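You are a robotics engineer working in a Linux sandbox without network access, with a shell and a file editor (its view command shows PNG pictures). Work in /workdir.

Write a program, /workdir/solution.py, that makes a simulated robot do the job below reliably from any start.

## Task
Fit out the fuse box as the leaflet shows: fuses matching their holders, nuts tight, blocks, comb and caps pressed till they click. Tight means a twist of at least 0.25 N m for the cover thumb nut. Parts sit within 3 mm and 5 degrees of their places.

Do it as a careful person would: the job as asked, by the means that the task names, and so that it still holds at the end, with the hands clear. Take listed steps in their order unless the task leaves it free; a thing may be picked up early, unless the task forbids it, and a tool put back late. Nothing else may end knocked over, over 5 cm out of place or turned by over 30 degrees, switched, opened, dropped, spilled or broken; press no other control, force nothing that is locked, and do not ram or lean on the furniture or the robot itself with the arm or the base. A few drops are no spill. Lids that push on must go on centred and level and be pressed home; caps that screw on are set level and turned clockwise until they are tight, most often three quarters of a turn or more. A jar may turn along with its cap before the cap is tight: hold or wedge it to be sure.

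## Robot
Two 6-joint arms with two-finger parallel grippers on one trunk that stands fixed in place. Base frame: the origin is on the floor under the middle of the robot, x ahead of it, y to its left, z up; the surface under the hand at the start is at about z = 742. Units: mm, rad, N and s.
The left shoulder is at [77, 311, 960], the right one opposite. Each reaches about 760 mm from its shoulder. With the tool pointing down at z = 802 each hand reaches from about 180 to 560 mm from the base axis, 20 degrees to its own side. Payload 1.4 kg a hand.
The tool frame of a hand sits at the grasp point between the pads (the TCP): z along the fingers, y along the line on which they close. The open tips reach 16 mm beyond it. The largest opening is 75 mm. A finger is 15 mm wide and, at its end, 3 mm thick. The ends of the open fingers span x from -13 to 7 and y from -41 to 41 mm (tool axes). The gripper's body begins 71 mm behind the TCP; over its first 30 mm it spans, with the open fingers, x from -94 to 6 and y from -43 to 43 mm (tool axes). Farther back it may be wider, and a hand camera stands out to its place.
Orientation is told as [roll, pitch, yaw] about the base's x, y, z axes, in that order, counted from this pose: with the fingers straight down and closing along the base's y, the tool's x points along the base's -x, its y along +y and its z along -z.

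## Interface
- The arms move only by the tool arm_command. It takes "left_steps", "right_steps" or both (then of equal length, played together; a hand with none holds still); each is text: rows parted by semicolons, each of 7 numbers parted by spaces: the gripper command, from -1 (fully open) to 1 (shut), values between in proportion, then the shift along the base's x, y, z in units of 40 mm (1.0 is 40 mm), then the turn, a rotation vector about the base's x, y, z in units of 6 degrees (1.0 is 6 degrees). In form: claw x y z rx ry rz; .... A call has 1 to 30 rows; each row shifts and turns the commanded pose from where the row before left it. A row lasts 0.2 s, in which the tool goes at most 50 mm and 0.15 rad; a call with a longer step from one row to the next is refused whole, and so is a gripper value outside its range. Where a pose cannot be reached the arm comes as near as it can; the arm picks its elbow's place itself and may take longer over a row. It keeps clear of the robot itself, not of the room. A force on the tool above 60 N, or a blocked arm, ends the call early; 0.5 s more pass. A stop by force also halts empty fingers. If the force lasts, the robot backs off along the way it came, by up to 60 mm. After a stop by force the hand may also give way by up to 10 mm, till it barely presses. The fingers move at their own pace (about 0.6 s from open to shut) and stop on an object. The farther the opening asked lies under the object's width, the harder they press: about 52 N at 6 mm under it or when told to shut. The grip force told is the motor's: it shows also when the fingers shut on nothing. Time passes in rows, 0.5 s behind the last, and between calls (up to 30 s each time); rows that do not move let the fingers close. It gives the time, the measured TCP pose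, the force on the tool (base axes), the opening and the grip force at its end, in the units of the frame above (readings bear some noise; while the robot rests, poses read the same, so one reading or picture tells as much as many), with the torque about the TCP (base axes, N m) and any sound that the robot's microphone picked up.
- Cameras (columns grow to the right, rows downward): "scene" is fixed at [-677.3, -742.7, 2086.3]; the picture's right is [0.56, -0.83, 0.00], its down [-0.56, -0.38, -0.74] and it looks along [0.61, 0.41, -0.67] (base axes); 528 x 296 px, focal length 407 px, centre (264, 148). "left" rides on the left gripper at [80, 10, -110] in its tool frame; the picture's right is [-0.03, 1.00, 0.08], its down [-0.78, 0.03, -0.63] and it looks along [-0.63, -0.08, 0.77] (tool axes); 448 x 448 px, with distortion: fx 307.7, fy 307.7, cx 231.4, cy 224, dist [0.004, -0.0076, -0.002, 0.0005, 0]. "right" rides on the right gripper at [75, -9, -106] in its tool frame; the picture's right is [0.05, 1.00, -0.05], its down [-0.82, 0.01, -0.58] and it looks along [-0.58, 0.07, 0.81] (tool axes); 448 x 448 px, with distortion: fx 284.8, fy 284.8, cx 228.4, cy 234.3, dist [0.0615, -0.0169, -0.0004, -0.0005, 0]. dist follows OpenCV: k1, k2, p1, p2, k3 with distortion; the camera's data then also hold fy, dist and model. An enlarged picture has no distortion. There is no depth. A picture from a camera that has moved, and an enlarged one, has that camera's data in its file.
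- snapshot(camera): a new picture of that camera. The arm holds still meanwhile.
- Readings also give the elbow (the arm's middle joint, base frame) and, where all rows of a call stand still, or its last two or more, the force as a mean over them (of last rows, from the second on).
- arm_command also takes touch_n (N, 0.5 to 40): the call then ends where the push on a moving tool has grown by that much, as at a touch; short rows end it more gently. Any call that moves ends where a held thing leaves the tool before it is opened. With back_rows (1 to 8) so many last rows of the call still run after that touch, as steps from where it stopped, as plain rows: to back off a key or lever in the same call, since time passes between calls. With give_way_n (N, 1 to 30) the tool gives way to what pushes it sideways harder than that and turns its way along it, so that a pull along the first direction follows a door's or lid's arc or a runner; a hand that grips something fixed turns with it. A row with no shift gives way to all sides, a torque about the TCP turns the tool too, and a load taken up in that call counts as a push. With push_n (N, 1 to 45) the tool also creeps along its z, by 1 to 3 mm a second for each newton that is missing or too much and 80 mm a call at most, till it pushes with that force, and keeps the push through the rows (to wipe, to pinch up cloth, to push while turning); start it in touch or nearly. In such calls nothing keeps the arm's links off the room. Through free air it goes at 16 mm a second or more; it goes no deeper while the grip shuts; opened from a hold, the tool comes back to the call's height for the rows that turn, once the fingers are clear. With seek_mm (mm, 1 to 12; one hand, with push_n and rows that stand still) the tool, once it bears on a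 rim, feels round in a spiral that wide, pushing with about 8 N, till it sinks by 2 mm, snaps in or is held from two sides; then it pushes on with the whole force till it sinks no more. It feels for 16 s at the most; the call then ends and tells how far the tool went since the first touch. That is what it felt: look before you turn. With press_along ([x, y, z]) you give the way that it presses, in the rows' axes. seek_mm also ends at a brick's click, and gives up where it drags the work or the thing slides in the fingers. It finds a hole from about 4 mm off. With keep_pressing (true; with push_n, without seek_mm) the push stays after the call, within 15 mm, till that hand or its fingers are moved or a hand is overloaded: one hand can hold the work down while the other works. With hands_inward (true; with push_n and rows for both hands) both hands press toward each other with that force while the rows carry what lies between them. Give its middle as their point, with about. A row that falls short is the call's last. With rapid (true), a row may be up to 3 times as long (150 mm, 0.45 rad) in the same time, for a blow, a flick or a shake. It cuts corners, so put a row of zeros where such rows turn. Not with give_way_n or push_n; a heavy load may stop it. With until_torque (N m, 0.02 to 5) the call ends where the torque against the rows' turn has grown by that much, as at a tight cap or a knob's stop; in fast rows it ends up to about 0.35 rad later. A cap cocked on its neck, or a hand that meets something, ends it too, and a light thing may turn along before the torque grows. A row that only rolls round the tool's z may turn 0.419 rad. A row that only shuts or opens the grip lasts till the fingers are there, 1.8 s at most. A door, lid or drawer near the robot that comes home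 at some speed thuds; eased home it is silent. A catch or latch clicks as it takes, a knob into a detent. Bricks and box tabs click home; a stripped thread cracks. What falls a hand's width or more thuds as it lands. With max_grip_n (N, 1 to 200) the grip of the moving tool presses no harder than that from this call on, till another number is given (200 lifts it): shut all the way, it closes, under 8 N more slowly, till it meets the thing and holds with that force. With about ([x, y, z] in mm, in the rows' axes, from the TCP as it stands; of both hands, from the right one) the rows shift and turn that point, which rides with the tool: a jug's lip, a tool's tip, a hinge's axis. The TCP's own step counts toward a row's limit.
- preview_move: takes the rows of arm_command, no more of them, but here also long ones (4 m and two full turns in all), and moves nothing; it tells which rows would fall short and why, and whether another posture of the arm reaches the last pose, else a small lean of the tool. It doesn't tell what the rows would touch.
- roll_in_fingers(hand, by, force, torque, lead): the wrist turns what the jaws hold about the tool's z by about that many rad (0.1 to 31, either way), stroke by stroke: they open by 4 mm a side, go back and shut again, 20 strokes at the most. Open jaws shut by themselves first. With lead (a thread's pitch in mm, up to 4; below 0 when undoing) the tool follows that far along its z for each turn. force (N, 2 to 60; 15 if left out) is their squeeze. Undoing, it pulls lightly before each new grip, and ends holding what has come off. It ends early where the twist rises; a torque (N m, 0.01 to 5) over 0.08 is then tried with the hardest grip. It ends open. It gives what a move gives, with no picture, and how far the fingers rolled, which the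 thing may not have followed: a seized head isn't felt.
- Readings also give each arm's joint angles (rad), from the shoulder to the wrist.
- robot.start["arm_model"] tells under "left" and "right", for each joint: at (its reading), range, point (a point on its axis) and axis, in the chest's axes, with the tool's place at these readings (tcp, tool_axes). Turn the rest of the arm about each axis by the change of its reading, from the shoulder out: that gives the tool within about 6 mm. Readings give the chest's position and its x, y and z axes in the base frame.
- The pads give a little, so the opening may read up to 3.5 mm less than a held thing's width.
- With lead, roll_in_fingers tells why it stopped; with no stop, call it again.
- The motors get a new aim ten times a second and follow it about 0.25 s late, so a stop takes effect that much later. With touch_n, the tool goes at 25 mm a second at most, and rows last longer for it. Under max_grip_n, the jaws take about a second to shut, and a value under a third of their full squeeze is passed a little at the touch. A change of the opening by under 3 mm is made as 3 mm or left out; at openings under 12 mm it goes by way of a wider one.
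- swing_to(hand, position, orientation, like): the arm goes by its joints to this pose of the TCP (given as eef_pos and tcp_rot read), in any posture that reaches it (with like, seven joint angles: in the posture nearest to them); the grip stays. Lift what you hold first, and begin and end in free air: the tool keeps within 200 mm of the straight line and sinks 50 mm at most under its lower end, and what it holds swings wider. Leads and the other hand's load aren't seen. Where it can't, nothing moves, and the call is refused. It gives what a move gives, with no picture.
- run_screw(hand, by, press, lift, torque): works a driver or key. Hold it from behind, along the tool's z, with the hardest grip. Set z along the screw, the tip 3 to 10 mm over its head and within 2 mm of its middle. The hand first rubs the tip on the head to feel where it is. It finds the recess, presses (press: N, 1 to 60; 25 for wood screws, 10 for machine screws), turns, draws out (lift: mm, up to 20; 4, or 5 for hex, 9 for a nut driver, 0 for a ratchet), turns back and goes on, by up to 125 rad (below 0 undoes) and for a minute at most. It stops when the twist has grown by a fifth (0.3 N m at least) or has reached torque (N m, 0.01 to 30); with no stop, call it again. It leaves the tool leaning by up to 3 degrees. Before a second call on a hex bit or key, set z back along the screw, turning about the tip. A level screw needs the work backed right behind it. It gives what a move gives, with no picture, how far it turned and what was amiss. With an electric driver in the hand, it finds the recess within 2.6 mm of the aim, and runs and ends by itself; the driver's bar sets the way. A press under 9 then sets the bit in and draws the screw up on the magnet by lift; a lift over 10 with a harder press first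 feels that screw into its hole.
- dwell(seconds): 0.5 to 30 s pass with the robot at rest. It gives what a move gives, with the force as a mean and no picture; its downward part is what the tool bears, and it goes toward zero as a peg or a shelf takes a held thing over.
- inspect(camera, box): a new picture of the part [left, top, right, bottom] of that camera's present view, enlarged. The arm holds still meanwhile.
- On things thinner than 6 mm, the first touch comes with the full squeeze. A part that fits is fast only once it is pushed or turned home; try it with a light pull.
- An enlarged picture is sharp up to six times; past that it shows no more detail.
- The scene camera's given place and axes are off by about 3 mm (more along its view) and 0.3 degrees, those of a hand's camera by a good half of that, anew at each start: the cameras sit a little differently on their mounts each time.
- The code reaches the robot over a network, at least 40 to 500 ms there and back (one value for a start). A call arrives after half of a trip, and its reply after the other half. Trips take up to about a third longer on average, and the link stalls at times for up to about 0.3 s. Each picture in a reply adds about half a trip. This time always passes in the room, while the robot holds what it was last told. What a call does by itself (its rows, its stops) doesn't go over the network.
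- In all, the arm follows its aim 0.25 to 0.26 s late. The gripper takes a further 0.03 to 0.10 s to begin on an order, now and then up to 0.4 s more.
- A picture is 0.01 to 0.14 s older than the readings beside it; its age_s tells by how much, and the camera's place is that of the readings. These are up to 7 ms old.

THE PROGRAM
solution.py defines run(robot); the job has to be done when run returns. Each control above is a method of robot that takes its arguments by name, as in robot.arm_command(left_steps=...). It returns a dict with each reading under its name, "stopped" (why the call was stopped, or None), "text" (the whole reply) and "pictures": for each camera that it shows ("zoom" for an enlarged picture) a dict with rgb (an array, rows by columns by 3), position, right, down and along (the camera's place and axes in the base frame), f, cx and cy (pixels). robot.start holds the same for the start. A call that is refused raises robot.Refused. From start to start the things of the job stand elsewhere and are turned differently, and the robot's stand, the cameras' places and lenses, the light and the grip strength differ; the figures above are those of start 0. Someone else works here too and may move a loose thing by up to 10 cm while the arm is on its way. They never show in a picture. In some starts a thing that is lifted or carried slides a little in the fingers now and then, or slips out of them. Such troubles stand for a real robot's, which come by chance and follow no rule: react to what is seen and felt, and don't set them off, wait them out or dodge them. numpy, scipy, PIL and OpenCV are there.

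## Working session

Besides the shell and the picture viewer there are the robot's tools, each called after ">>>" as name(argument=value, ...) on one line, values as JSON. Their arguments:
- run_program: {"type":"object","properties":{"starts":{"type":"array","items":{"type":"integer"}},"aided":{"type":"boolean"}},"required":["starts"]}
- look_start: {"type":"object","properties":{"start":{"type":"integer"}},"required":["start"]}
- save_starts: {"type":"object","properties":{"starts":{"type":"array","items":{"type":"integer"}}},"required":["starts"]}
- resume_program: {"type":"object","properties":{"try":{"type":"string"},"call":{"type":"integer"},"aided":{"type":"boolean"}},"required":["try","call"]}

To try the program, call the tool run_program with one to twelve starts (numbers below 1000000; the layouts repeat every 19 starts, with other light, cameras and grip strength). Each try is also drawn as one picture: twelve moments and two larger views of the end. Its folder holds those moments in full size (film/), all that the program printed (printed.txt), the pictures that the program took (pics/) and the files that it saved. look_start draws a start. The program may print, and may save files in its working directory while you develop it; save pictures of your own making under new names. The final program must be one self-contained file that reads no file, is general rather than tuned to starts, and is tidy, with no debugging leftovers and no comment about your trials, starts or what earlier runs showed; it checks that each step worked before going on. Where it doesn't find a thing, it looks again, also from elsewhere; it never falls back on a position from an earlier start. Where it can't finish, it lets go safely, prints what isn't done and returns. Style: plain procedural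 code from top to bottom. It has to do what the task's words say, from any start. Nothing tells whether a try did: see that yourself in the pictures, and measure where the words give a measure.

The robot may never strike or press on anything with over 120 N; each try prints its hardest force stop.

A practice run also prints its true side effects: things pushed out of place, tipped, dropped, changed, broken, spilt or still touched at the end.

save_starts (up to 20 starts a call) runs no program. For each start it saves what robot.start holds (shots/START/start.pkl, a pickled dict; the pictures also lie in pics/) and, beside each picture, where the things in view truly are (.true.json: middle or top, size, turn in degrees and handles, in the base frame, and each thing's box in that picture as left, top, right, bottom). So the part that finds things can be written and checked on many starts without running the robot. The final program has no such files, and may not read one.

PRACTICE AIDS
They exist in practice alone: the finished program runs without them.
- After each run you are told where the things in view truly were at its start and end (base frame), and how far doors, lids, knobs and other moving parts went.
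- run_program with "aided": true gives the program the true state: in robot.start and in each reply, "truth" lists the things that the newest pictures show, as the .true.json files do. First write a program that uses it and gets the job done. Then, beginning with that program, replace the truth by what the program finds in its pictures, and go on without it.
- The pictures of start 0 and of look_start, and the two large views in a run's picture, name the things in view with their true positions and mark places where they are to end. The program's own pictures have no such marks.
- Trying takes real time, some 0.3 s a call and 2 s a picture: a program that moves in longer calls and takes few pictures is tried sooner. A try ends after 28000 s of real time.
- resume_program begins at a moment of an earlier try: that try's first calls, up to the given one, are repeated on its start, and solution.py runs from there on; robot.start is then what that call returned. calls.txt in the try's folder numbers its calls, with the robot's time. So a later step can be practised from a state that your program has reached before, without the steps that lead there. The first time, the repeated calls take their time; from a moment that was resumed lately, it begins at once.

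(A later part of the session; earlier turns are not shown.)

```bash
cd /workdir; for r in runs/056_*; do grep -E "nut twists|nut DONE" $r/log.txt | grep -B3 DONE | grep -v "^--" | sed "s/^/${r: -3} /" | cut -c1-150; done; grep -l crack runs/056_*/log.txt
```

```text
431 960 nut twists 5.8 [5.0 2.0 5.0 5.0 1.0 -1.0 4.0 5.0 5.0 5.0 5.0] 
431 973 nut twists 6.3 [1.0 4.0 0.0 6.0 4.0 10.0 17.0 19.0] 
431 985 nut twists 6.5 [1.0 30.0 32 34 46 44 42 58] 
431 990 nut DONE T? 
431 1122 nut twists 6.2 [8.0 3.0 3.0 3.0 5.0 2.0 4.0 5.0 3.0 9.0] 
431 1129 nut twists 6.4 [12.0 8.0 22.0] 
431 1138 nut twists 6.5 [6.0 29.0 38 39 47] 
431 1143 nut DONE T? 
437 1102 nut twists 7.1 [4.0 1.0 6.0 -1.0 5.0 4.0 1.0 6.0 1.0 -1.0 7.0] 
437 1115 nut twists 7.4 [-2.0 5.0 4.0 17.0 29.0] 
437 1125 nut twists 7.5 [-2.0 35 40 51] 
437 1130 nut DONE T[-0.8 1.2 1.4]0 
437 1284 nut twists 6.9 [3.0 -1.0 5.0 7.0 6.0 -1.0 3.0 0.0 8.0 5.0 3.0] 
437 1297 nut twists 7.4 [1.0 8.0 5.0 8.0 4.0 6.0 15.0 31] 
437 1307 nut twists 7.5 [-1.0 26.0 35 37 68] 
437 1312 nut DONE T? 
438 1074 nut twists 5.3 [1.0 -2.0 3.0 5.0 3.0 6.0 4.0 4.0 2.0 3.0 0.0] 
438 1087 nut twists 5.8 [-1.0 0.0 -1.0 2.0 5.0 3.0 10.0 28.0] 
438 1101 nut twists 6.0 [-1.0 25.0 36 37 26.0 23.0 38 46 51] 
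438 1106 nut DONE T? 
438 1236 nut twists 5.6 [0.0 0.0 3.0 -1.0 2.0 11.0 15.0 14.0 11.0 9.0] 
438 1246 nut twists 5.9 [-5.0 0.0 7.0 16.0 31] 
438 1255 nut twists 6.0 [-2.0 25.0 31 52] 
438 1260 nut DONE T? 
440 1020 nut twists 5.8 [6.0 14.0 9.0 15.0 33] 
440 1039 nut twists 6.1 [-4.0 14.0 21.0 43 33 13.0 18.0 40 36 17.0 21.0 25.0 23.0 28.0 32] 
440 1054 nut twists 6.4 [-9.0 12.0 29.0 45 33 10.0 23.0 41 43 33 32] 
440 1059 nut DONE T? 
440 1222 nut twists 5.9 [14.0 25.0] 
440 1243 nut twists 6.2 [-10.0 32 43 33 12.0 22.0 42 32 18.0 18.0 22.0 27.0 31 33] 
440 1258 nut twists 6.4 [-3.0 33 44 29.0 12.0 32 33 34 39 56] 
440 1263 nut DONE T? 
442 1396 nut twists 6.7 [1.0 1.0 5.0 1.0 5.0 5.0 2.0 9.0 13.0 16.0 14.0] 
442 1403 nut twists 6.7 [21.0] 
442 1414 nut twists 6.8 [-4.0 16.0 35 40 53] 
442 1419 nut DONE T? 
442 1583 nut twists 6.0 [5.0 2.0 4.0 6.0 4.0 9.0 2.0 1.0 2.0 4.0 2.0] 
442 1599 nut twists 6.7 [0.0 6.0 0.0 3.0 1.0 6.0 1.0 5.0 4.0 15.0 20.0] 
442 1614 nut twists 6.9 [-2.0 21.0 26.0 35 35 21.0 25.0 40 46 54] 
442 1619 nut DONE T? 
```

>>> run_program(starts=[460,461,462,463,464,465,466,467,468,469,470,471])

```text
start 460: the program ran to its end; ended at 2972 s after 1689 calls; force stops 0; side effects: none; picture: runs/057_start460/film.png
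truly, at the start (base frame, mm): blue cartridge fuse middle [466.0, 159.0, 754.0], turned -42.0 degrees; red cartridge fuse middle [722.0, -9.0, 754.0], turned 8.0 degrees; green cartridge fuse middle [601.0, 433.0, 754.0], turned 56.0 degrees; yellow cartridge fuse middle [556.0, 411.0, 754.0], turned -49.0 degrees; fuse box cover middle [580.0, -353.0, 758.0], turned -88.0 degrees; blue fuse holder middle [475.0, 246.0, 746.0], turned -176.0 degrees; fuse cap middle [430.0, -451.0, 746.0], turned -124.0 degrees; red fuse holder middle [446.0, 520.0, 746.0], turned 100.0 degrees; fuse cap middle [477.0, -222.0, 746.0], turned -153.0 degrees; green fuse holder middle [304.0, 306.0, 746.0], turned -128.0 degrees; fuse cap middle [325.0, -197.0, 746.0], turned -29.0 degrees; yellow fuse holder middle [767.0, 249.0, 746.0], turned 162.0 degrees; fuse cap middle [607.0, -219.0, 746.0], turned 101.0 degrees; isolator block middle [382.0, -51.0, 753.0], turned -7.0 degrees; busbar comb middle [328.0, 125.0, 741.0], turned 35.0 degrees; cover thumb nut middle [328.0, -255.0, 743.0], turned 123.0 degrees
truly, at the end (base frame, mm): blue cartridge fuse middle [581.0, -38.0, 807.0], turned -37.0 degrees; green cartridge fuse middle [571.0, -79.0, 807.0], turned 15.0 degrees; yellow cartridge fuse middle [567.0, -99.0, 807.0], turned -118.0 degrees; fuse box cover middle [579.0, -51.0, 801.0], turned -103.0 degrees; blue fuse holder middle [581.0, -38.0, 785.0], turned -103.0 degrees; fuse cap middle [576.0, -59.0, 822.0], turned -104.0 degrees; red fuse holder middle [576.0, -59.0, 785.0], turned -103.0 degrees; fuse cap middle [567.0, -100.0, 822.0], turned -80.0 degrees; green fuse holder middle [572.0, -79.0, 785.0], turned -103.0 degrees; fuse cap middle [581.0, -38.0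, 822.0], turned -118.0 degrees; yellow fuse holder middle [567.0, -100.0, 785.0], turned -103.0 degrees; fuse cap middle [572.0, -79.0, 822.0], turned 175.0 degrees; isolator block middle [588.0, -11.0, 790.0], turned -103.0 degrees; busbar comb middle [612.0, -63.0, 793.0], turned -103.0 degrees; cover thumb nut middle [596.0, 27.0, 816.0], turned -173.0 degrees; cover thumb nut middle [560.0, -132.0, 816.0], turned -139.0 degrees
Fitted: isolator
Fitted: blue holder
Fitted: red holder
Fitted: green holder
Fitted: yellow holder
Fitted: comb
Fitted: cover
Tight after 6.9 turns, at 0.44 N m.
Fitted: nut
Trying again: stopped in row 5 (right hand): the held thing left the tool; the commanded pose is now the measured one
Trying again: the nut does not get tight
Tight after 1.2 turns, at 0.50 N m.
Fitted: nut
Fitted: blue fuse
Fitted: red fuse
Fitted: green fuse
Fitted: yellow fuse
Fitted: cap
Fitted: cap
Fitted: cap
Fitted: cap
The fuse box is fitted out.

start 461: the program ran to its end; ended at 2709 s after 1702 calls; force stops 0; side effects: none; picture: runs/057_start461/film.png
truly, at the start (base frame, mm): blue cartridge fuse middle [733.0, 16.0, 757.0], turned -9.0 degrees; red cartridge fuse middle [492.0, 129.0, 757.0], turned -172.0 degrees; green cartridge fuse middle [456.0, 78.0, 757.0], turned -96.0 degrees; fuse box cover middle [668.0, -246.0, 761.0], turned -89.0 degrees; blue fuse holder middle [413.0, -9.0, 749.0], turned 0.0 degrees; fuse cap middle [393.0, -211.0, 749.0], turned -148.0 degrees; red fuse holder middle [552.0, 258.0, 765.0], turned -40.0 degrees; green fuse holder middle [575.0, 362.0, 749.0], turned 9.0 degrees; fuse cap middle [527.0, -289.0, 749.0], turned 71.0 degrees; yellow fuse holder middle [382.0, 236.0, 749.0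], turned 22.0 degrees; fuse cap middle [416.0, -132.0, 749.0], turned 152.0 degrees; isolator block middle [441.0, 401.0, 756.0], turned 136.0 degrees; busbar comb middle [785.0, 381.0, 744.0], turned 86.0 degrees; cover thumb nut middle [514.0, -166.0, 745.0], turned 64.0 degrees; fuse box base middle [601.0, 22.0, 783.0], turned -92.0 degrees
truly, at the end (base frame, mm): blue cartridge fuse middle [593.0, 47.0, 811.0], turned 64.0 degrees; red cartridge fuse middle [596.0, 26.0, 811.0], turned -60.0 degrees; green cartridge fuse middle [599.0, 5.0, 811.0], turned 83.0 degrees; fuse box cover middle [596.0, 34.0, 805.0], turned -82.0 degrees; blue fuse holder middle [594.0, 48.0, 789.0], turned -82.0 degrees; fuse cap middle [596.0, 26.0, 827.0], turned -153.0 degrees; red fuse holder middle [596.0, 26.0, 789.0], turned -82.0 degrees; fuse cap middle [602.0, -16.0, 827.0], turned -162.0 degrees; green fuse holder middle [600.0, 5.0, 789.0], turned -82.0 degrees; fuse cap middle [600.0, 5.0, 827.0], turned -71.0 degrees; yellow fuse holder middle [602.0, -16.0, 789.0], turned -82.0 degrees; fuse cap middle [594.0, 48.0, 827.0], turned 128.0 degrees; isolator block middle [589.0, 76.0, 794.0], turned -82.0 degrees; busbar comb middle [632.0, 35.0, 797.0], turned -82.0 degrees; cover thumb nut middle [608.0, -49.0, 821.0], turned 7.0 degrees; cover thumb nut middle [583.0, 116.0, 821.0], turned -126.0 degrees
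Fitted: isolator
Fitted: blue holder
Fitted: red holder
Fitted: green holder
Fitted: yellow holder
Fitted: comb
Fitted: cover
Tight after 6.9 turns, at 0.54 N m.
Fitted: nut
Tight after 6.8 turns, at 0.49 N m.
Fitted: nut
Fitted: blue fuse
Fitted: red fuse
Fitted: green fuse
Fitted: yellow fuse
Fitted: cap
Fitted: cap
Fitted: cap
Fitted: cap
The fuse box is fitted out.

start 462: the program ran to its end; ended at 2698 s after 1691 calls; force stops 0; side effects: none; picture: runs/057_start462/film.png
truly, at the start (base frame, mm): red cartridge fuse middle [638.0, 451.0, 758.0], turned -80.0 degrees; green cartridge fuse middle [482.0, 462.0, 758.0], turned -132.0 degrees; yellow cartridge fuse middle [316.0, 428.0, 758.0], turned -157.0 degrees; fuse box cover middle [547.0, -213.0, 761.0], turned -83.0 degrees; blue fuse holder middle [407.0, 320.0, 749.0], turned -101.0 degrees; fuse cap middle [382.0, -352.0, 749.0], turned 175.0 degrees; red fuse holder middle [364.0, -6.0, 749.0], turned -11.0 degrees; fuse cap middle [407.0, -193.0, 749.0], turned -40.0 degrees; green fuse holder middle [287.0, 322.0, 749.0], turned -173.0 degrees; fuse cap middle [341.0, -150.0, 749.0], turned 174.0 degrees; yellow fuse holder middle [624.0, 502.0, 749.0], turned -89.0 degrees; fuse cap middle [690.0, -429.0, 749.0], turned 179.0 degrees; isolator block middle [360.0, 192.0, 770.0], turned -83.0 degrees; busbar comb middle [415.0, 411.0, 744.0], turned -179.0 degrees; cover thumb nut middle [660.0, -97.0, 746.0], turned -155.0 degrees; cover thumb nut middle [719.0, -309.0, 746.0], turned 145.0 degrees
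truly, at the end (base frame, mm): red cartridge fuse middle [522.0, 47.0, 812.0], turned 147.0 degrees; green cartridge fuse middle [523.0, 25.0, 812.0], turned 154.0 degrees; yellow cartridge fuse middle [525.0, 3.0, 812.0], turned 108.0 degrees; fuse box cover middle [523.0, 53.0, 806.0], turned -88.0 degrees; blue fuse holder middle [522.0, 68.0, 790.0], turned -87.0 degrees; fuse cap middle [524.0, 25.0, 828.0], turned 167.0 degrees; red fuse holder middle [523.0, 47.0, 790.0], turned -87.0 degrees; fuse cap middle [523.0, 47.0, 828.0], turned 81.0 degrees; green fuse holder middle [524.0, 25.0, 790.0], turned -87.0 degrees; fuse cap middle [522.0, 68.0, 828.0], turned 176.0 degrees; yellow fuse holder middle [525.0, 3.0, 790.0], turned -87.0 degrees; fuse cap middle [525.0, 3.0, 828.0], turned 94.0 degrees; isolator block middle [521.0, 97.0, 795.0], turned -87.0 degrees; busbar comb middle [560.0, 52.0, 797.0], turned -87.0 degrees; cover thumb nut middle [519.0, 138.0, 822.0], turned -125.0 degrees; cover thumb nut middle [527.0, -31.0, 822.0], turned 1.0 degrees
Fitted: isolator
Fitted: blue holder
Fitted: red holder
Fitted: green holder
Fitted: yellow holder
Fitted: comb
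Fitted: cover
Tight after 5.4 turns, at 0.48 N m.
Fitted: nut
Tight after 5.5 turns, at 0.48 N m.
Fitted: nut
Fitted: blue fuse
Fitted: red fuse
Fitted: green fuse
Fitted: yellow fuse
Fitted: cap
Fitted: cap
Fitted: cap
Fitted: cap
The fuse box is fitted out.

start 463: the program ran to its end; ended at 2264 s after 1627 calls; force stops 0; side effects: none; picture: runs/057_start463/film.png
truly, at the start (base frame, mm): blue cartridge fuse middle [411.0, 314.0, 753.0], turned 104.0 degrees; red cartridge fuse middle [568.0, 489.0, 753.0], turned -47.0 degrees; green cartridge fuse middle [691.0, 86.0, 753.0], turned -90.0 degrees; yellow cartridge fuse middle [713.0, 29.0, 753.0], turned 166.0 degrees; fuse box cover middle [582.0, -302.0, 757.0], turned -87.0 degrees; blue fuse holder middle [507.0, 354.0, 746.0], turned -33.0 degrees; fuse cap middle [481.0, -445.0, 745.0], turned 18.0 degrees; red fuse holder middle [482.0, 190.0, 761.0], turned -89.0 degrees; fuse cap middle [417.0, -284.0, 745.0], turned -110.0 degrees; green fuse holder middle [321.0, 315.0, 746.0], turned -120.0 degrees; fuse cap middle [356.0, -63.0, 745.0], turned -3.0 degrees; fuse cap middle [240.0, -378.0, 745.0], turned 106.0 degrees; isolator block middle [321.0, 48.0, 752.0], turned 164.0 degrees; busbar comb middle [713.0, 166.0, 740.0], turned 85.0 degrees; cover thumb nut middle [477.0, -380.0, 742.0], turned 126.0 degrees; cover thumb nut middle [330.0, -328.0, 742.0], turned 22.0 degrees
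truly, at the end (base frame, mm): blue cartridge fuse middle [501.0, -18.0, 805.0], turned -113.0 degrees; red cartridge fuse middle [493.0, -38.0, 805.0], turned -98.0 degrees; fuse box cover middle [497.0, -31.0, 799.0], turned -113.0 degrees; blue fuse holder middle [501.0, -19.0, 784.0], turned -113.0 degrees; fuse cap middle [493.0, -38.0, 820.0], turned 102.0 degrees; red fuse holder middle [493.0, -38.0, 784.0], turned -113.0 degrees; fuse cap middle [501.0, -19.0, 820.0], turned -55.0 degrees; green fuse holder middle [485.0, -57.0, 784.0], turned -113.0 degrees; fuse cap middle [485.0, -57.0, 820.0], turned 95.0 degrees; yellow fuse holder middle [477.0, -76.0, 784.0], turned -113.0 degrees; fuse cap middle [477.0, -76.0, 820.0], turned -98.0 degrees; isolator block middle [512.0, 6.0, 788.0], turned -113.0 degrees; cover thumb nut middle [465.0, -105.0, 814.0], turned 136.0 degrees; cover thumb nut middle [527.0, 41.0, 814.0], turned -45.0 degrees
Trying again: the fingers closed to 0.0 mm, not on the comb
Fitted: isolator
Fitted: blue holder
Fitted: red holder
Fitted: green holder
Fitted: yellow holder
Fitted: comb
Fitted: cover
Tight after 5.8 turns, at 0.50 N m.
Fitted: nut
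Tight after 6.0 turns, at 0.53 N m.
Fitted: nut
Fitted: blue fuse
Fitted: red fuse
Fitted: green fuse
Fitted: yellow fuse
Fitted: cap
Fitted: cap
Fitted: cap
Fitted: cap
The fuse box is fitted out.

start 464: the program ran to its end; ended at 3010 s after 1741 calls; force stops 0; side effects: none; picture: runs/057_start464/film.png
truly, at the start (base frame, mm): blue cartridge fuse middle [485.0, 189.0, 759.0], turned -123.0 degrees; red cartridge fuse middle [753.0, 245.0, 759.0], turned 173.0 degrees; green cartridge fuse middle [682.0, 160.0, 759.0], turned -91.0 degrees; yellow cartridge fuse middle [459.0, 144.0, 759.0], turned 46.0 degrees; fuse box cover middle [579.0, -288.0, 763.0], turned 89.0 degrees; blue fuse holder middle [484.0, 270.0, 752.0], turned -86.0 degrees; fuse cap middle [369.0, -67.0, 751.0], turned -5.0 degrees; red fuse holder middle [333.0, 34.0, 752.0], turned -58.0 degrees; fuse cap middle [352.0, -408.0, 751.0], turned -93.0 degrees; green fuse holder middle [357.0, 128.0, 752.0], turned -24.0 degrees; fuse cap middle [411.0, -332.0, 751.0], turned 60.0 degrees; yellow fuse holder middle [364.0, 368.0, 752.0], turned -32.0 degrees; fuse cap middle [347.0, -318.0, 751.0], turned 55.0 degrees; isolator block middle [748.0, 167.0, 758.0], turned -89.0 degrees; busbar comb middle [278.0, 202.0, 746.0], turned -44.0 degrees; cover thumb nut middle [381.0, -237.0, 748.0], turned 12.0 degrees
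truly, at the end (base frame, mm): blue cartridge fuse middle [536.0, 9.0, 811.0], turned -119.0 degrees; yellow cartridge fuse middle [521.0, -50.0, 811.0], turned -88.0 degrees; fuse box cover middle [532.0, -4.0, 805.0], turned -104.0 degrees; blue fuse holder middle [536.0, 10.0, 790.0], turned -104.0 degrees; fuse cap middle [536.0, 10.0, 826.0], turned -174.0 degrees; red fuse holder middle [531.0, -10.0, 790.0], turned -104.0 degrees; fuse cap middle [531.0, -10.0, 826.0], turned 160.0 degrees; green fuse holder middle [526.0, -30.0, 790.0], turned -104.0 degrees; fuse cap middle [521.0, -50.0, 826.0], turned -79.0 degrees; yellow fuse holder middle [521.0, -50.0, 790.0], turned -104.0 degrees; fuse cap middle [526.0, -30.0, 826.0], turned -12.0 degrees; isolator block middle [543.0, 36.0, 794.0], turned -104.0 degrees; cover thumb nut middle [552.0, 74.0, 820.0], turned -141.0 degrees; cover thumb nut middle [514.0, -82.0, 820.0], turned -63.0 degrees
Fitted: isolator
Fitted: blue holder
Fitted: red holder
Fitted: green holder
Fitted: yellow holder
Fitted: comb
Fitted: cover
Trying again: the arm did not get there
Tight after 7.6 turns, at 0.52 N m.
Fitted: nut
Tight after 7.7 turns, at 0.55 N m.
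Fitted: nut
Fitted: blue fuse
Fitted: red fuse
Fitted: green fuse
Fitted: yellow fuse
Fitted: cap
Fitted: cap
Fitted: cap
Fitted: cap
The fuse box is fitted out.

start 465: the program ran to its end; ended at 2861 s after 1866 calls; force stops 0; side effects: none; picture: runs/057_start465/film.png
truly, at the start (base frame, mm): blue cartridge fuse middle [446.0, 204.0, 757.0], turned -54.0 degrees; red cartridge fuse middle [718.0, 393.0, 757.0], turned -163.0 degrees; fuse box cover middle [596.0, -255.0, 761.0], turned -102.0 degrees; blue fuse holder middle [386.0, 376.0, 748.0], turned -2.0 degrees; fuse cap middle [414.0, -99.0, 748.0], turned 169.0 degrees; red fuse holder middle [401.0, -8.0, 748.0], turned -14.0 degrees; fuse cap middle [580.0, -397.0, 748.0], turned 165.0 degrees; green fuse holder middle [484.0, 237.0, 748.0], turned 26.0 degrees; fuse cap middle [629.0, -475.0, 748.0], turned -167.0 degrees; yellow fuse holder middle [535.0, 548.0, 748.0], turned 73.0 degrees; fuse cap middle [529.0, -447.0, 748.0], turned -32.0 degrees; isolator block middle [370.0, 159.0, 756.0], turned 15.0 degrees; busbar comb middle [772.0, 295.0, 742.0], turned -37.0 degrees; cover thumb nut middle [740.0, -73.0, 744.0], turned 41.0 degrees; cover thumb nut middle [386.0, -162.0, 744.0], turned 145.0 degrees
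truly, at the end (base frame, mm): blue cartridge fuse middle [567.0, 43.0, 814.0], turned -61.0 degrees; red cartridge fuse middle [563.0, 20.0, 814.0], turned 41.0 degrees; fuse box cover middle [565.0, 28.0, 808.0], turned -98.0 degrees; blue fuse holder middle [567.0, 43.0, 791.0], turned -98.0 degrees; fuse cap middle [567.0, 43.0, 831.0], turned 127.0 degrees; red fuse holder middle [563.0, 20.0, 791.0], turned -98.0 degrees; fuse cap middle [563.0, 20.0, 831.0], turned -23.0 degrees; green fuse holder middle [560.0, -3.0, 791.0], turned -98.0 degrees; fuse cap middle [557.0, -26.0, 831.0], turned -74.0 degrees; yellow fuse holder middle [557.0, -26.0, 791.0], turned -98.0 degrees; fuse cap middle [560.0, -3.0, 831.0], turned 3.0 degrees; isolator block middle [571.0, 73.0, 796.0], turned -98.0 degrees; busbar comb middle [602.0, 18.0, 799.0], turned -98.0 degrees; cover thumb nut middle [552.0, -62.0, 825.0], turned 77.0 degrees; cover thumb nut middle [577.0, 115.0, 825.0], turned -93.0 degrees
Fitted: isolator
Fitted: blue holder
Fitted: red holder
Fitted: green holder
Fitted: yellow holder
Fitted: comb
Fitted: cover
Tight after 7.5 turns, at 0.58 N m.
Fitted: nut
Tight after 7.5 turns, at 0.53 N m.
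Fitted: nut
Fitted: blue fuse
Fitted: red fuse
Fitted: green fuse
Fitted: yellow fuse
Fitted: cap
Fitted: cap
Trying again: the arm did not get there
Fitted: cap
Fitted: cap
The fuse box is fitted out.

start 466: the program ran to its end; ended at 2513 s after 1693 calls; force stops 1, the hardest at 87 N; side effects: none; picture: runs/057_start466/film.png
truly, at the start (base frame, mm): green cartridge fuse middle [598.0, 105.0, 758.0], turned -86.0 degrees; yellow cartridge fuse middle [384.0, -169.0, 758.0], turned 21.0 degrees; fuse box cover middle [528.0, -295.0, 762.0], turned -76.0 degrees; blue fuse holder middle [300.0, 2.0, 750.0], turned 27.0 degrees; fuse cap middle [613.0, -184.0, 750.0], turned 59.0 degrees; red fuse holder middle [338.0, 147.0, 766.0], turned -97.0 degrees; fuse cap middle [327.0, -79.0, 750.0], turned -89.0 degrees; green fuse holder middle [299.0, 245.0, 750.0], turned 55.0 degrees; fuse cap middle [289.0, -195.0, 750.0], turned -4.0 degrees; yellow fuse holder middle [601.0, 458.0, 750.0], turned 161.0 degrees; fuse cap middle [224.0, -346.0, 750.0], turned -160.0 degrees; isolator block middle [343.0, 397.0, 757.0], turned -66.0 degrees; busbar comb middle [684.0, 288.0, 745.0], turned -75.0 degrees; cover thumb nut middle [316.0, -226.0, 747.0], turned 65.0 degrees; cover thumb nut middle [462.0, -554.0, 747.0], turned 18.0 degrees; fuse box base middle [503.0, -42.0, 782.0], turned -88.0 degrees
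truly, at the end (base frame, mm): green cartridge fuse middle [498.0, -72.0, 809.0], turned 44.0 degrees; yellow cartridge fuse middle [498.0, -92.0, 809.0], turned -131.0 degrees; fuse box cover middle [499.0, -45.0, 804.0], turned -91.0 degrees; blue fuse holder middle [499.0, -31.0, 789.0], turned -91.0 degrees; fuse cap middle [499.0, -31.0, 824.0], turned 113.0 degrees; red fuse holder middle [499.0, -52.0, 789.0], turned -91.0 degrees; fuse cap middle [499.0, -52.0, 824.0], turned 88.0 degrees; green fuse holder middle [498.0, -72.0, 789.0], turned -91.0 degrees; fuse cap middle [498.0, -93.0, 824.0], turned -95.0 degrees; yellow fuse holder middle [498.0, -93.0, 789.0], turned -91.0 degrees; fuse cap middle [498.0, -72.0, 824.0], turned 48.0 degrees; isolator block middle [499.0, -4.0, 793.0], turned -91.0 degrees; cover thumb nut middle [498.0, -125.0, 818.0], turned 24.0 degrees; cover thumb nut middle [500.0, 35.0, 818.0], turned -177.0 degrees
Fitted: isolator
Trying again: stopped in row 9 (right hand): the force on the tool passed its limit at 87 N (the readings are from after the stop); the commanded pose is now the measured one
Fitted: blue holder
Fitted: red holder
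Fitted: green holder
Fitted: yellow holder
Fitted: comb
Trying again: stopped in row 7 (right hand): the held thing left the tool; the commanded pose is now the measured one
Fitted: cover
Tight after 6.6 turns, at 0.45 N m.
Fitted: nut
Tight after 7.4 turns, at 0.45 N m.
Fitted: nut
Fitted: blue fuse
Fitted: red fuse
Fitted: green fuse
Fitted: yellow fuse
Fitted: cap
Fitted: cap
Fitted: cap
Fitted: cap
The fuse box is fitted out.

start 467: the program ran to its end; ended at 2267 s after 1615 calls; force stops 0; side effects: none; picture: runs/057_start467/film.png
truly, at the start (base frame, mm): blue cartridge fuse middle [381.0, 353.0, 765.0], turned -52.0 degrees; red cartridge fuse middle [498.0, 405.0, 765.0], turned 25.0 degrees; green cartridge fuse middle [652.0, 309.0, 765.0], turned -172.0 degrees; yellow cartridge fuse middle [549.0, 394.0, 765.0], turned -34.0 degrees; fuse box cover middle [646.0, -351.0, 768.0], turned -19.0 degrees; blue fuse holder middle [503.0, 512.0, 757.0], turned 102.0 degrees; fuse cap middle [367.0, -470.0, 757.0], turned -142.0 degrees; red fuse holder middle [274.0, 423.0, 757.0], turned 167.0 degrees; fuse cap middle [370.0, -265.0, 757.0], turned -176.0 degrees; green fuse holder middle [360.0, 169.0, 757.0], turned -22.0 degrees; fuse cap middle [443.0, -490.0, 757.0], turned -37.0 degrees; yellow fuse holder middle [652.0, 17.0, 757.0], turned -179.0 degrees; fuse cap middle [427.0, -167.0, 757.0], turned -111.0 degrees; isolator block middle [284.0, 284.0, 763.0], turned -112.0 degrees; busbar comb middle [606.0, 348.0, 751.0], turned -84.0 degrees; cover thumb nut middle [625.0, -228.0, 753.0], turned 179.0 degrees
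truly, at the end (base frame, mm): blue cartridge fuse middle [513.0, 6.0, 816.0], turned 133.0 degrees; red cartridge fuse middle [517.0, -13.0, 816.0], turned -30.0 degrees; yellow cartridge fuse middle [525.0, -54.0, 816.0], turned -94.0 degrees; fuse box cover middle [517.0, -8.0, 810.0], turned -80.0 degrees; blue fuse holder middle [513.0, 7.0, 795.0], turned -80.0 degrees; fuse cap middle [521.0, -34.0, 831.0], turned 116.0 degrees; red fuse holder middle [517.0, -14.0, 795.0], turned -80.0 degrees; fuse cap middle [525.0, -54.0, 831.0], turned 87.0 degrees; green fuse holder middle [521.0, -34.0, 795.0], turned -80.0 degrees; fuse cap middle [517.0, -14.0, 831.0], turned -127.0 degrees; yellow fuse holder middle [525.0, -54.0, 795.0], turned -80.0 degrees; fuse cap middle [513.0, 7.0, 831.0], turned 73.0 degrees; isolator block middle [509.0, 34.0, 800.0], turned -80.0 degrees; busbar comb middle [551.0, -4.0, 802.0], turned -79.0 degrees; cover thumb nut middle [531.0, -86.0, 825.0], turned 127.0 degrees; cover thumb nut middle [502.0, 72.0, 825.0], turned -171.0 degrees
Fitted: isolator
Fitted: blue holder
Fitted: red holder
Fitted: green holder
Fitted: yellow holder
Fitted: comb
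Fitted: cover
Tight after 5.5 turns, at 0.50 N m.
Fitted: nut
Tight after 5.5 turns, at 0.48 N m.
Fitted: nut
Fitted: blue fuse
Fitted: red fuse
Fitted: green fuse
Fitted: yellow fuse
Fitted: cap
Fitted: cap
Fitted: cap
Fitted: cap
The fuse box is fitted out.

start 468: the program ran to its end; ended at 2659 s after 1679 calls; force stops 0; side effects: none; picture: runs/057_start468/film.png
truly, at the start (base frame, mm): blue cartridge fuse middle [477.0, 283.0, 753.0], turned 169.0 degrees; green cartridge fuse middle [687.0, 54.0, 753.0], turned -167.0 degrees; yellow cartridge fuse middle [471.0, 384.0, 753.0], turned -135.0 degrees; fuse box cover middle [615.0, -296.0, 757.0], turned -108.0 degrees; blue fuse holder middle [348.0, 65.0, 744.0], turned -168.0 degrees; fuse cap middle [715.0, -50.0, 744.0], turned 118.0 degrees; red fuse holder middle [533.0, 380.0, 744.0], turned -175.0 degrees; fuse cap middle [746.0, -437.0, 744.0], turned -105.0 degrees; green fuse holder middle [382.0, 313.0, 744.0], turned 70.0 degrees; fuse cap middle [409.0, -439.0, 744.0], turned -74.0 degrees; yellow fuse holder middle [452.0, 505.0, 744.0], turned 134.0 degrees; fuse cap middle [442.0, -308.0, 744.0], turned -47.0 degrees; isolator block middle [512.0, 194.0, 752.0], turned -174.0 degrees; busbar comb middle [698.0, 445.0, 738.0], turned -132.0 degrees; cover thumb nut middle [433.0, -189.0, 741.0], turned 24.0 degrees; cover thumb nut middle [599.0, -503.0, 741.0], turned -12.0 degrees
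truly, at the end (base frame, mm): blue cartridge fuse middle [534.0, 1.0, 809.0], turned 153.0 degrees; green cartridge fuse middle [535.0, -44.0, 809.0], turned -74.0 degrees; yellow cartridge fuse middle [535.0, -67.0, 809.0], turned -164.0 degrees; fuse box cover middle [535.0, -14.0, 803.0], turned -89.0 degrees; blue fuse holder middle [534.0, 1.0, 786.0], turned -89.0 degrees; fuse cap middle [535.0, -45.0, 825.0], turned 20.0 degrees; red fuse holder middle [534.0, -22.0, 786.0], turned -89.0 degrees; fuse cap middle [535.0, -67.0, 825.0], turned 174.0 degrees; green fuse holder middle [535.0, -45.0, 786.0], turned -89.0 degrees; fuse cap middle [534.0, 1.0, 825.0], turned 161.0 degrees; yellow fuse holder middle [535.0, -67.0, 786.0], turned -89.0 degrees; fuse cap middle [534.0, -22.0, 825.0], turned -39.0 degrees; isolator block middle [534.0, 30.0, 791.0], turned -89.0 degrees; cover thumb nut middle [533.0, 73.0, 819.0], turned -84.0 degrees; cover thumb nut middle [536.0, -102.0, 819.0], turned 69.0 degrees
Fitted: isolator
Fitted: blue holder
Fitted: red holder
Fitted: green holder
Fitted: yellow holder
Fitted: comb
Fitted: cover
Tight after 6.2 turns, at 0.51 N m.
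Fitted: nut
Tight after 6.2 turns, at 0.50 N m.
Fitted: nut
Fitted: blue fuse
Fitted: red fuse
Fitted: green fuse
Fitted: yellow fuse
Fitted: cap
Fitted: cap
Fitted: cap
Fitted: cap
The fuse box is fitted out.

start 469: the program ran to its end; ended at 2348 s after 1674 calls; force stops 0; side effects: none; picture: runs/057_start469/film.png
truly, at the start (base frame, mm): blue cartridge fuse middle [503.0, 304.0, 763.0], turned 79.0 degrees; red cartridge fuse middle [377.0, 275.0, 763.0], turned 75.0 degrees; green cartridge fuse middle [328.0, 349.0, 763.0], turned -23.0 degrees; yellow cartridge fuse middle [362.0, 176.0, 763.0], turned -34.0 degrees; fuse box cover middle [637.0, -204.0, 766.0], turned -75.0 degrees; blue fuse holder middle [613.0, 550.0, 755.0], turned -141.0 degrees; fuse cap middle [465.0, -183.0, 754.0], turned 9.0 degrees; red fuse holder middle [415.0, 505.0, 755.0], turned -177.0 degrees; fuse cap middle [446.0, -298.0, 754.0], turned -152.0 degrees; green fuse holder middle [309.0, 118.0, 755.0], turned 10.0 degrees; fuse cap middle [433.0, -391.0, 754.0], turned -142.0 degrees; yellow fuse holder middle [403.0, 360.0, 771.0], turned -101.0 degrees; fuse cap middle [548.0, -342.0, 754.0], turned 6.0 degrees; isolator block middle [483.0, 234.0, 775.0], turned -90.0 degrees; busbar comb middle [757.0, 339.0, 749.0], turned 47.0 degrees; cover thumb nut middle [374.0, 8.0, 751.0], turned 156.0 degrees
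truly, at the end (base frame, mm): blue cartridge fuse middle [503.0, 77.0, 816.0], turned 64.0 degrees; red cartridge fuse middle [502.0, 56.0, 816.0], turned -122.0 degrees; green cartridge fuse middle [500.0, 35.0, 816.0], turned -179.0 degrees; yellow cartridge fuse middle [498.0, 13.0, 816.0], turned 97.0 degrees; fuse box cover middle [503.0, 64.0, 810.0], turned -94.0 degrees; blue fuse holder middle [503.0, 78.0, 795.0], turned -94.0 degrees; fuse cap middle [500.0, 35.0, 832.0], turned 84.0 degrees; red fuse holder middle [502.0, 56.0, 794.0], turned -94.0 degrees; fuse cap middle [503.0, 78.0, 832.0], turned -153.0 degrees; green fuse holder middle [500.0, 35.0, 794.0], turned -94.0 degrees; fuse cap middle [498.0, 14.0, 832.0], turned 68.0 degrees; yellow fuse holder middle [498.0, 14.0, 794.0], turned -94.0 degrees; fuse cap middle [502.0, 56.0, 832.0], turned 80.0 degrees; isolator block middle [505.0, 106.0, 799.0], turned -94.0 degrees; cover thumb nut middle [508.0, 146.0, 826.0], turned 43.0 degrees; cover thumb nut middle [496.0, -20.0, 826.0], turned 42.0 degrees
Trying again: the fingers closed to 0.0 mm, not on the comb
Fitted: isolator
Fitted: blue holder
Fitted: red holder
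Fitted: green holder
Fitted: yellow holder
Fitted: comb
Fitted: cover
Tight after 6.4 turns, at 0.53 N m.
Fitted: nut
Tight after 6.4 turns, at 0.48 N m.
Fitted: nut
Fitted: blue fuse
Fitted: red fuse
Fitted: green fuse
Fitted: yellow fuse
Fitted: cap
Fitted: cap
Fitted: cap
Fitted: cap
The fuse box is fitted out.

start 470: the program ran to its end; ended at 2418 s after 1584 calls; force stops 0; side effects: none; picture: runs/057_start470/film.png
truly, at the start (base frame, mm): blue cartridge fuse middle [318.0, -67.0, 750.0], turned -119.0 degrees; red cartridge fuse middle [479.0, 218.0, 750.0], turned -174.0 degrees; green cartridge fuse middle [535.0, 149.0, 750.0], turned -119.0 degrees; yellow cartridge fuse middle [526.0, 351.0, 750.0], turned -32.0 degrees; fuse box cover middle [515.0, -287.0, 753.0], turned -95.0 degrees; blue fuse holder middle [319.0, 328.0, 741.0], turned 46.0 degrees; fuse cap middle [288.0, -270.0, 741.0], turned -157.0 degrees; red fuse holder middle [574.0, 493.0, 741.0], turned 153.0 degrees; fuse cap middle [691.0, -459.0, 741.0], turned -118.0 degrees; green fuse holder middle [253.0, 72.0, 741.0], turned -34.0 degrees; fuse cap middle [516.0, -520.0, 741.0], turned 18.0 degrees; yellow fuse holder middle [467.0, 336.0, 741.0], turned -16.0 degrees; fuse cap middle [329.0, -363.0, 741.0], turned -48.0 degrees; isolator block middle [466.0, 154.0, 762.0], turned -82.0 degrees; busbar comb middle [767.0, 329.0, 736.0], turned 156.0 degrees; cover thumb nut middle [371.0, -230.0, 738.0], turned -117.0 degrees
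truly, at the end (base frame, mm): red cartridge fuse middle [508.0, -46.0, 805.0], turned -44.0 degrees; green cartridge fuse middle [507.0, -69.0, 805.0], turned -165.0 degrees; yellow cartridge fuse middle [506.0, -90.0, 805.0], turned -96.0 degrees; fuse box cover middle [508.0, -40.0, 799.0], turned -93.0 degrees; blue fuse holder middle [510.0, -24.0, 782.0], turned -93.0 degrees; fuse cap middle [510.0, -24.0, 821.0], turned 124.0 degrees; red fuse holder middle [508.0, -46.0, 782.0], turned -93.0 degrees; fuse cap middle [507.0, -68.0, 821.0], turned 72.0 degrees; green fuse holder middle [507.0, -69.0, 782.0], turned -93.0 degrees; fuse cap middle [506.0, -91.0, 821.0], turned -122.0 degrees; yellow fuse holder middle [506.0, -91.0, 782.0], turned -93.0 degrees; fuse cap middle [508.0, -46.0, 821.0], turned -96.0 degrees; isolator block middle [512.0, 5.0, 787.0], turned -93.0 degrees; busbar comb middle [546.0, -45.0, 790.0], turned -94.0 degrees; cover thumb nut middle [514.0, 46.0, 814.0], turned 32.0 degrees; cover thumb nut middle [504.0, -125.0, 814.0], turned -168.0 degrees
Fitted: isolator
Fitted: blue holder
Fitted: red holder
Fitted: green holder
Fitted: yellow holder
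Fitted: comb
Fitted: cover
Tight after 7.1 turns, at 0.47 N m.
Fitted: nut
Tight after 6.9 turns, at 0.48 N m.
Fitted: nut
Fitted: blue fuse
Fitted: red fuse
Fitted: green fuse
Fitted: yellow fuse
Fitted: cap
Fitted: cap
Fitted: cap
Fitted: cap
The fuse box is fitted out.

start 471: the program ran to its end; ended at 2327 s after 1631 calls; force stops 0; side effects: none; picture: runs/057_start471/film.png
truly, at the start (base frame, mm): blue cartridge fuse middle [750.0, 315.0, 754.0], turned -109.0 degrees; red cartridge fuse middle [705.0, 345.0, 754.0], turned -90.0 degrees; green cartridge fuse middle [531.0, 203.0, 754.0], turned 15.0 degrees; yellow cartridge fuse middle [680.0, 473.0, 754.0], turned 170.0 degrees; fuse box cover middle [496.0, -247.0, 758.0], turned -109.0 degrees; blue fuse holder middle [386.0, 182.0, 746.0], turned 168.0 degrees; fuse cap middle [355.0, -318.0, 746.0], turned -18.0 degrees; red fuse holder middle [377.0, 511.0, 746.0], turned -132.0 degrees; fuse cap middle [261.0, -28.0, 746.0], turned 157.0 degrees; green fuse holder middle [263.0, 278.0, 746.0], turned -84.0 degrees; fuse cap middle [309.0, -140.0, 746.0], turned 168.0 degrees; yellow fuse holder middle [491.0, 308.0, 762.0], turned -92.0 degrees; fuse cap middle [572.0, -382.0, 746.0], turned 124.0 degrees; isolator block middle [425.0, 408.0, 753.0], turned 81.0 degrees; busbar comb middle [652.0, 13.0, 740.0], turned -109.0 degrees; cover thumb nut middle [409.0, -373.0, 742.0], turned 12.0 degrees
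truly, at the end (base frame, mm): blue cartridge fuse middle [517.0, 49.0, 810.0], turned -153.0 degrees; red cartridge fuse middle [516.0, 28.0, 810.0], turned -16.0 degrees; yellow cartridge fuse middle [514.0, -17.0, 810.0], turned -164.0 degrees; fuse box cover middle [517.0, 35.0, 804.0], turned -91.0 degrees; blue fuse holder middle [517.0, 50.0, 787.0], turned -91.0 degrees; fuse cap middle [515.0, -17.0, 826.0], turned -152.0 degrees; red fuse holder middle [516.0, 27.0, 787.0], turned -91.0 degrees; fuse cap middle [516.0, 6.0, 826.0], turned 97.0 degrees; green fuse holder middle [516.0, 5.0, 787.0], turned -91.0 degrees; fuse cap middle [517.0, 50.0, 826.0], turned 43.0 degrees; yellow fuse holder middle [515.0, -17.0, 787.0], turned -91.0 degrees; fuse cap middle [516.0, 28.0, 826.0], turned 176.0 degrees; isolator block middle [517.0, 79.0, 792.0], turned -91.0 degrees; busbar comb middle [554.0, 30.0, 795.0], turned -91.0 degrees; cover thumb nut middle [518.0, 121.0, 820.0], turned -39.0 degrees; cover thumb nut middle [514.0, -52.0, 820.0], turned -103.0 degrees
Fitted: isolator
Fitted: blue holder
Fitted: red holder
Fitted: green holder
Fitted: yellow holder
Fitted: comb
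Fitted: cover
Tight after 7.4 turns, at 0.47 N m.
Fitted: nut
Tight after 7.5 turns, at 0.47 N m.
Fitted: nut
Fitted: blue fuse
Fitted: red fuse
Fitted: green fuse
Fitted: yellow fuse
Fitted: cap
Fitted: cap
Fitted: cap
Fitted: cap
The fuse box is fitted out.
```

```bash
cd /workdir; cp final.py final_057.py; ls runs/057_start466; ls runs/057_start466/pics | tail -4; python3 - <<'E'
import re,itertools
for s in (460,466):
    L=[l.split() for l in open(f'/workdir/runs/057_start{s}/calls.txt')]
    print(s,[ ' '.join(l) for l in L if len(l)>4][:6])
    for k,g in itertools.groupby(L,lambda l:l[3]):
        g=list(g)
        if k=='arm_command' and len(g)>38:
            t=[float(l[1]) for l in g]
            print(' ',g[0][0],g[-1][0],g[0][1],' '.join(f'{b-a:.1f}' for a,b in zip(t,t[1:]))[-420:])
E
```

```text
calls.txt
film
film.png
pics
printed.txt
solution.py
943_zoom.json
943_zoom.png
944_zoom.json
944_zoom.png
460 []
  868 1026 1457.7  6.9 1.1 1.1 1.0 1.1 1.9 3.5 3.3 3.3 1.5 1.5 6.9 1.2 1.8 2.1 1.9 1.8 2.0 1.9 1.8 1.9 1.9 1.9 1.7 1.6 2.1 1.5 7.1 1.0 1.1 1.7 2.0 1.9 1.9 1.9 1.9 1.8 1.9 1.9 1.9 1.7 1.7 2.0 1.5 6.9 1.1 1.9 2.1 1.9 1.8 1.9 1.9 1.9 1.8 2.1 1.5 5.1 1.0 1.5 1.7 1.5 1.5 1.5 1.5 1.4 1.5 1.4 1.6 1.4 2.2 1.5 3.1 1.0 1.6 1.6 1.5 1.5 1.5 1.5 1.4 1.5 1.6 1.4 1.5 1.4 1.5 2.1 1.4 3.3 1.1 1.6 1.8 1.4 1.5 1.5 1.4 1.5 1.5 1.5 1.5 1.6 1.5 2.1 1.5 1.6
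  1084 1181 1886.0 1.0 1.3 2.2 3.5 3.5 3.5 1.6 1.5 6.9 1.4 1.9 3.5 3.5 3.5 1.6 1.6 6.8 1.6 1.8 3.5 3.5 3.6 1.7 1.5 6.9 1.5 1.8 3.6 3.4 3.5 1.7 1.4 7.0 1.7 1.8 3.5 3.5 3.5 1.7 1.4 6.9 1.7 1.1 1.8 3.6 3.5 3.5 1.7 1.5 6.8 1.6 1.8 3.6 3.4 3.5 1.8 1.4 7.0 1.4 1.9 2.0 1.9 1.9 1.8 1.9 1.9 1.9 1.8 1.9 1.8 1.9 2.1 1.2 6.9 1.5 1.0 1.9 2.1 1.9 1.8 1.9 1.8 1.9 1.9 1.9 1.9 1.9 1.8 2.2 1.5 6.9 1.4 1.9 2.0 1.9 2.4 2.2
  1226 1282 2231.1 1.3 2.0 3.5 3.5 1.5 1.5 5.2 1.5 1.6 1.5 1.5 1.5 1.4 1.5 1.4 1.5 1.5 1.4 1.5 1.5 1.5 1.4 1.5 1.5 1.9 1.2 4.1 1.4 1.7 1.5 1.4 1.5 1.5 1.5 1.4 1.5 1.5 1.4 1.5 1.5 1.5 1.4 1.9 1.4 3.8 1.5 1.6 1.5 1.5 1.4 1.5 1.5 1.6 1.9 1.4 1.5
466 []
  890 1011 1270.5  1.3 6.6 1.0 1.7 3.2 3.2 3.1 1.6 1.2 6.7 1.0 1.5 3.2 3.2 3.1 1.6 1.4 6.7 1.0 1.7 3.2 3.3 3.0 1.7 1.2 6.7 1.0 1.6 3.2 3.3 3.0 1.4 1.5 6.6 1.1 1.4 3.2 3.2 3.1 1.5 1.4 6.7 1.0 0.9 0.8 1.6 1.8 1.7 1.6 1.7 1.6 1.7 1.6 1.6 1.6 1.7 1.4 1.9 1.2 6.7 1.0 0.8 1.6 1.9 1.6 1.6 1.7 1.6 1.6 1.6 1.7 1.6 1.6 1.5 1.8 1.2 6.6 1.1 1.6 1.9 1.6 1.7 1.6 1.7 1.6 1.2 3.7 1.2 1.5 1.2 1.3 1.2 1.2 1.2 1.3 1.2 1.2 1.3 1.2 1.2 1.3 1.2 1.7 1.2 1.5
  1065 1230 1589.7  1.8 1.7 1.6 1.7 1.6 1.6 1.6 1.7 1.6 1.6 1.5 1.8 1.2 6.7 1.1 1.6 1.9 1.6 1.6 1.7 1.6 1.7 1.6 1.6 1.7 1.6 1.4 1.9 1.4 6.6 1.1 0.8 1.5 1.8 1.7 1.6 1.6 1.6 1.7 1.6 1.2 4.3 1.2 1.4 1.3 1.3 1.2 1.3 1.2 1.2 1.3 1.2 1.2 1.3 1.2 1.2 1.2 1.5 1.3 3.4 1.3 1.4 1.3 1.2 1.3 1.2 1.3 1.2 1.3 1.2 1.3 1.7 1.2 2.7 1.2 1.4 1.2 1.3 1.2 1.2 1.3 1.2 1.4 1.2 1.3 1.2 1.3 1.5 1.2 3.0 1.2 1.5 1.2 1.2 1.3 1.2 1.3 1.2 1.3 1.2 1.2 1.2 1.5 1.2 1.3
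```

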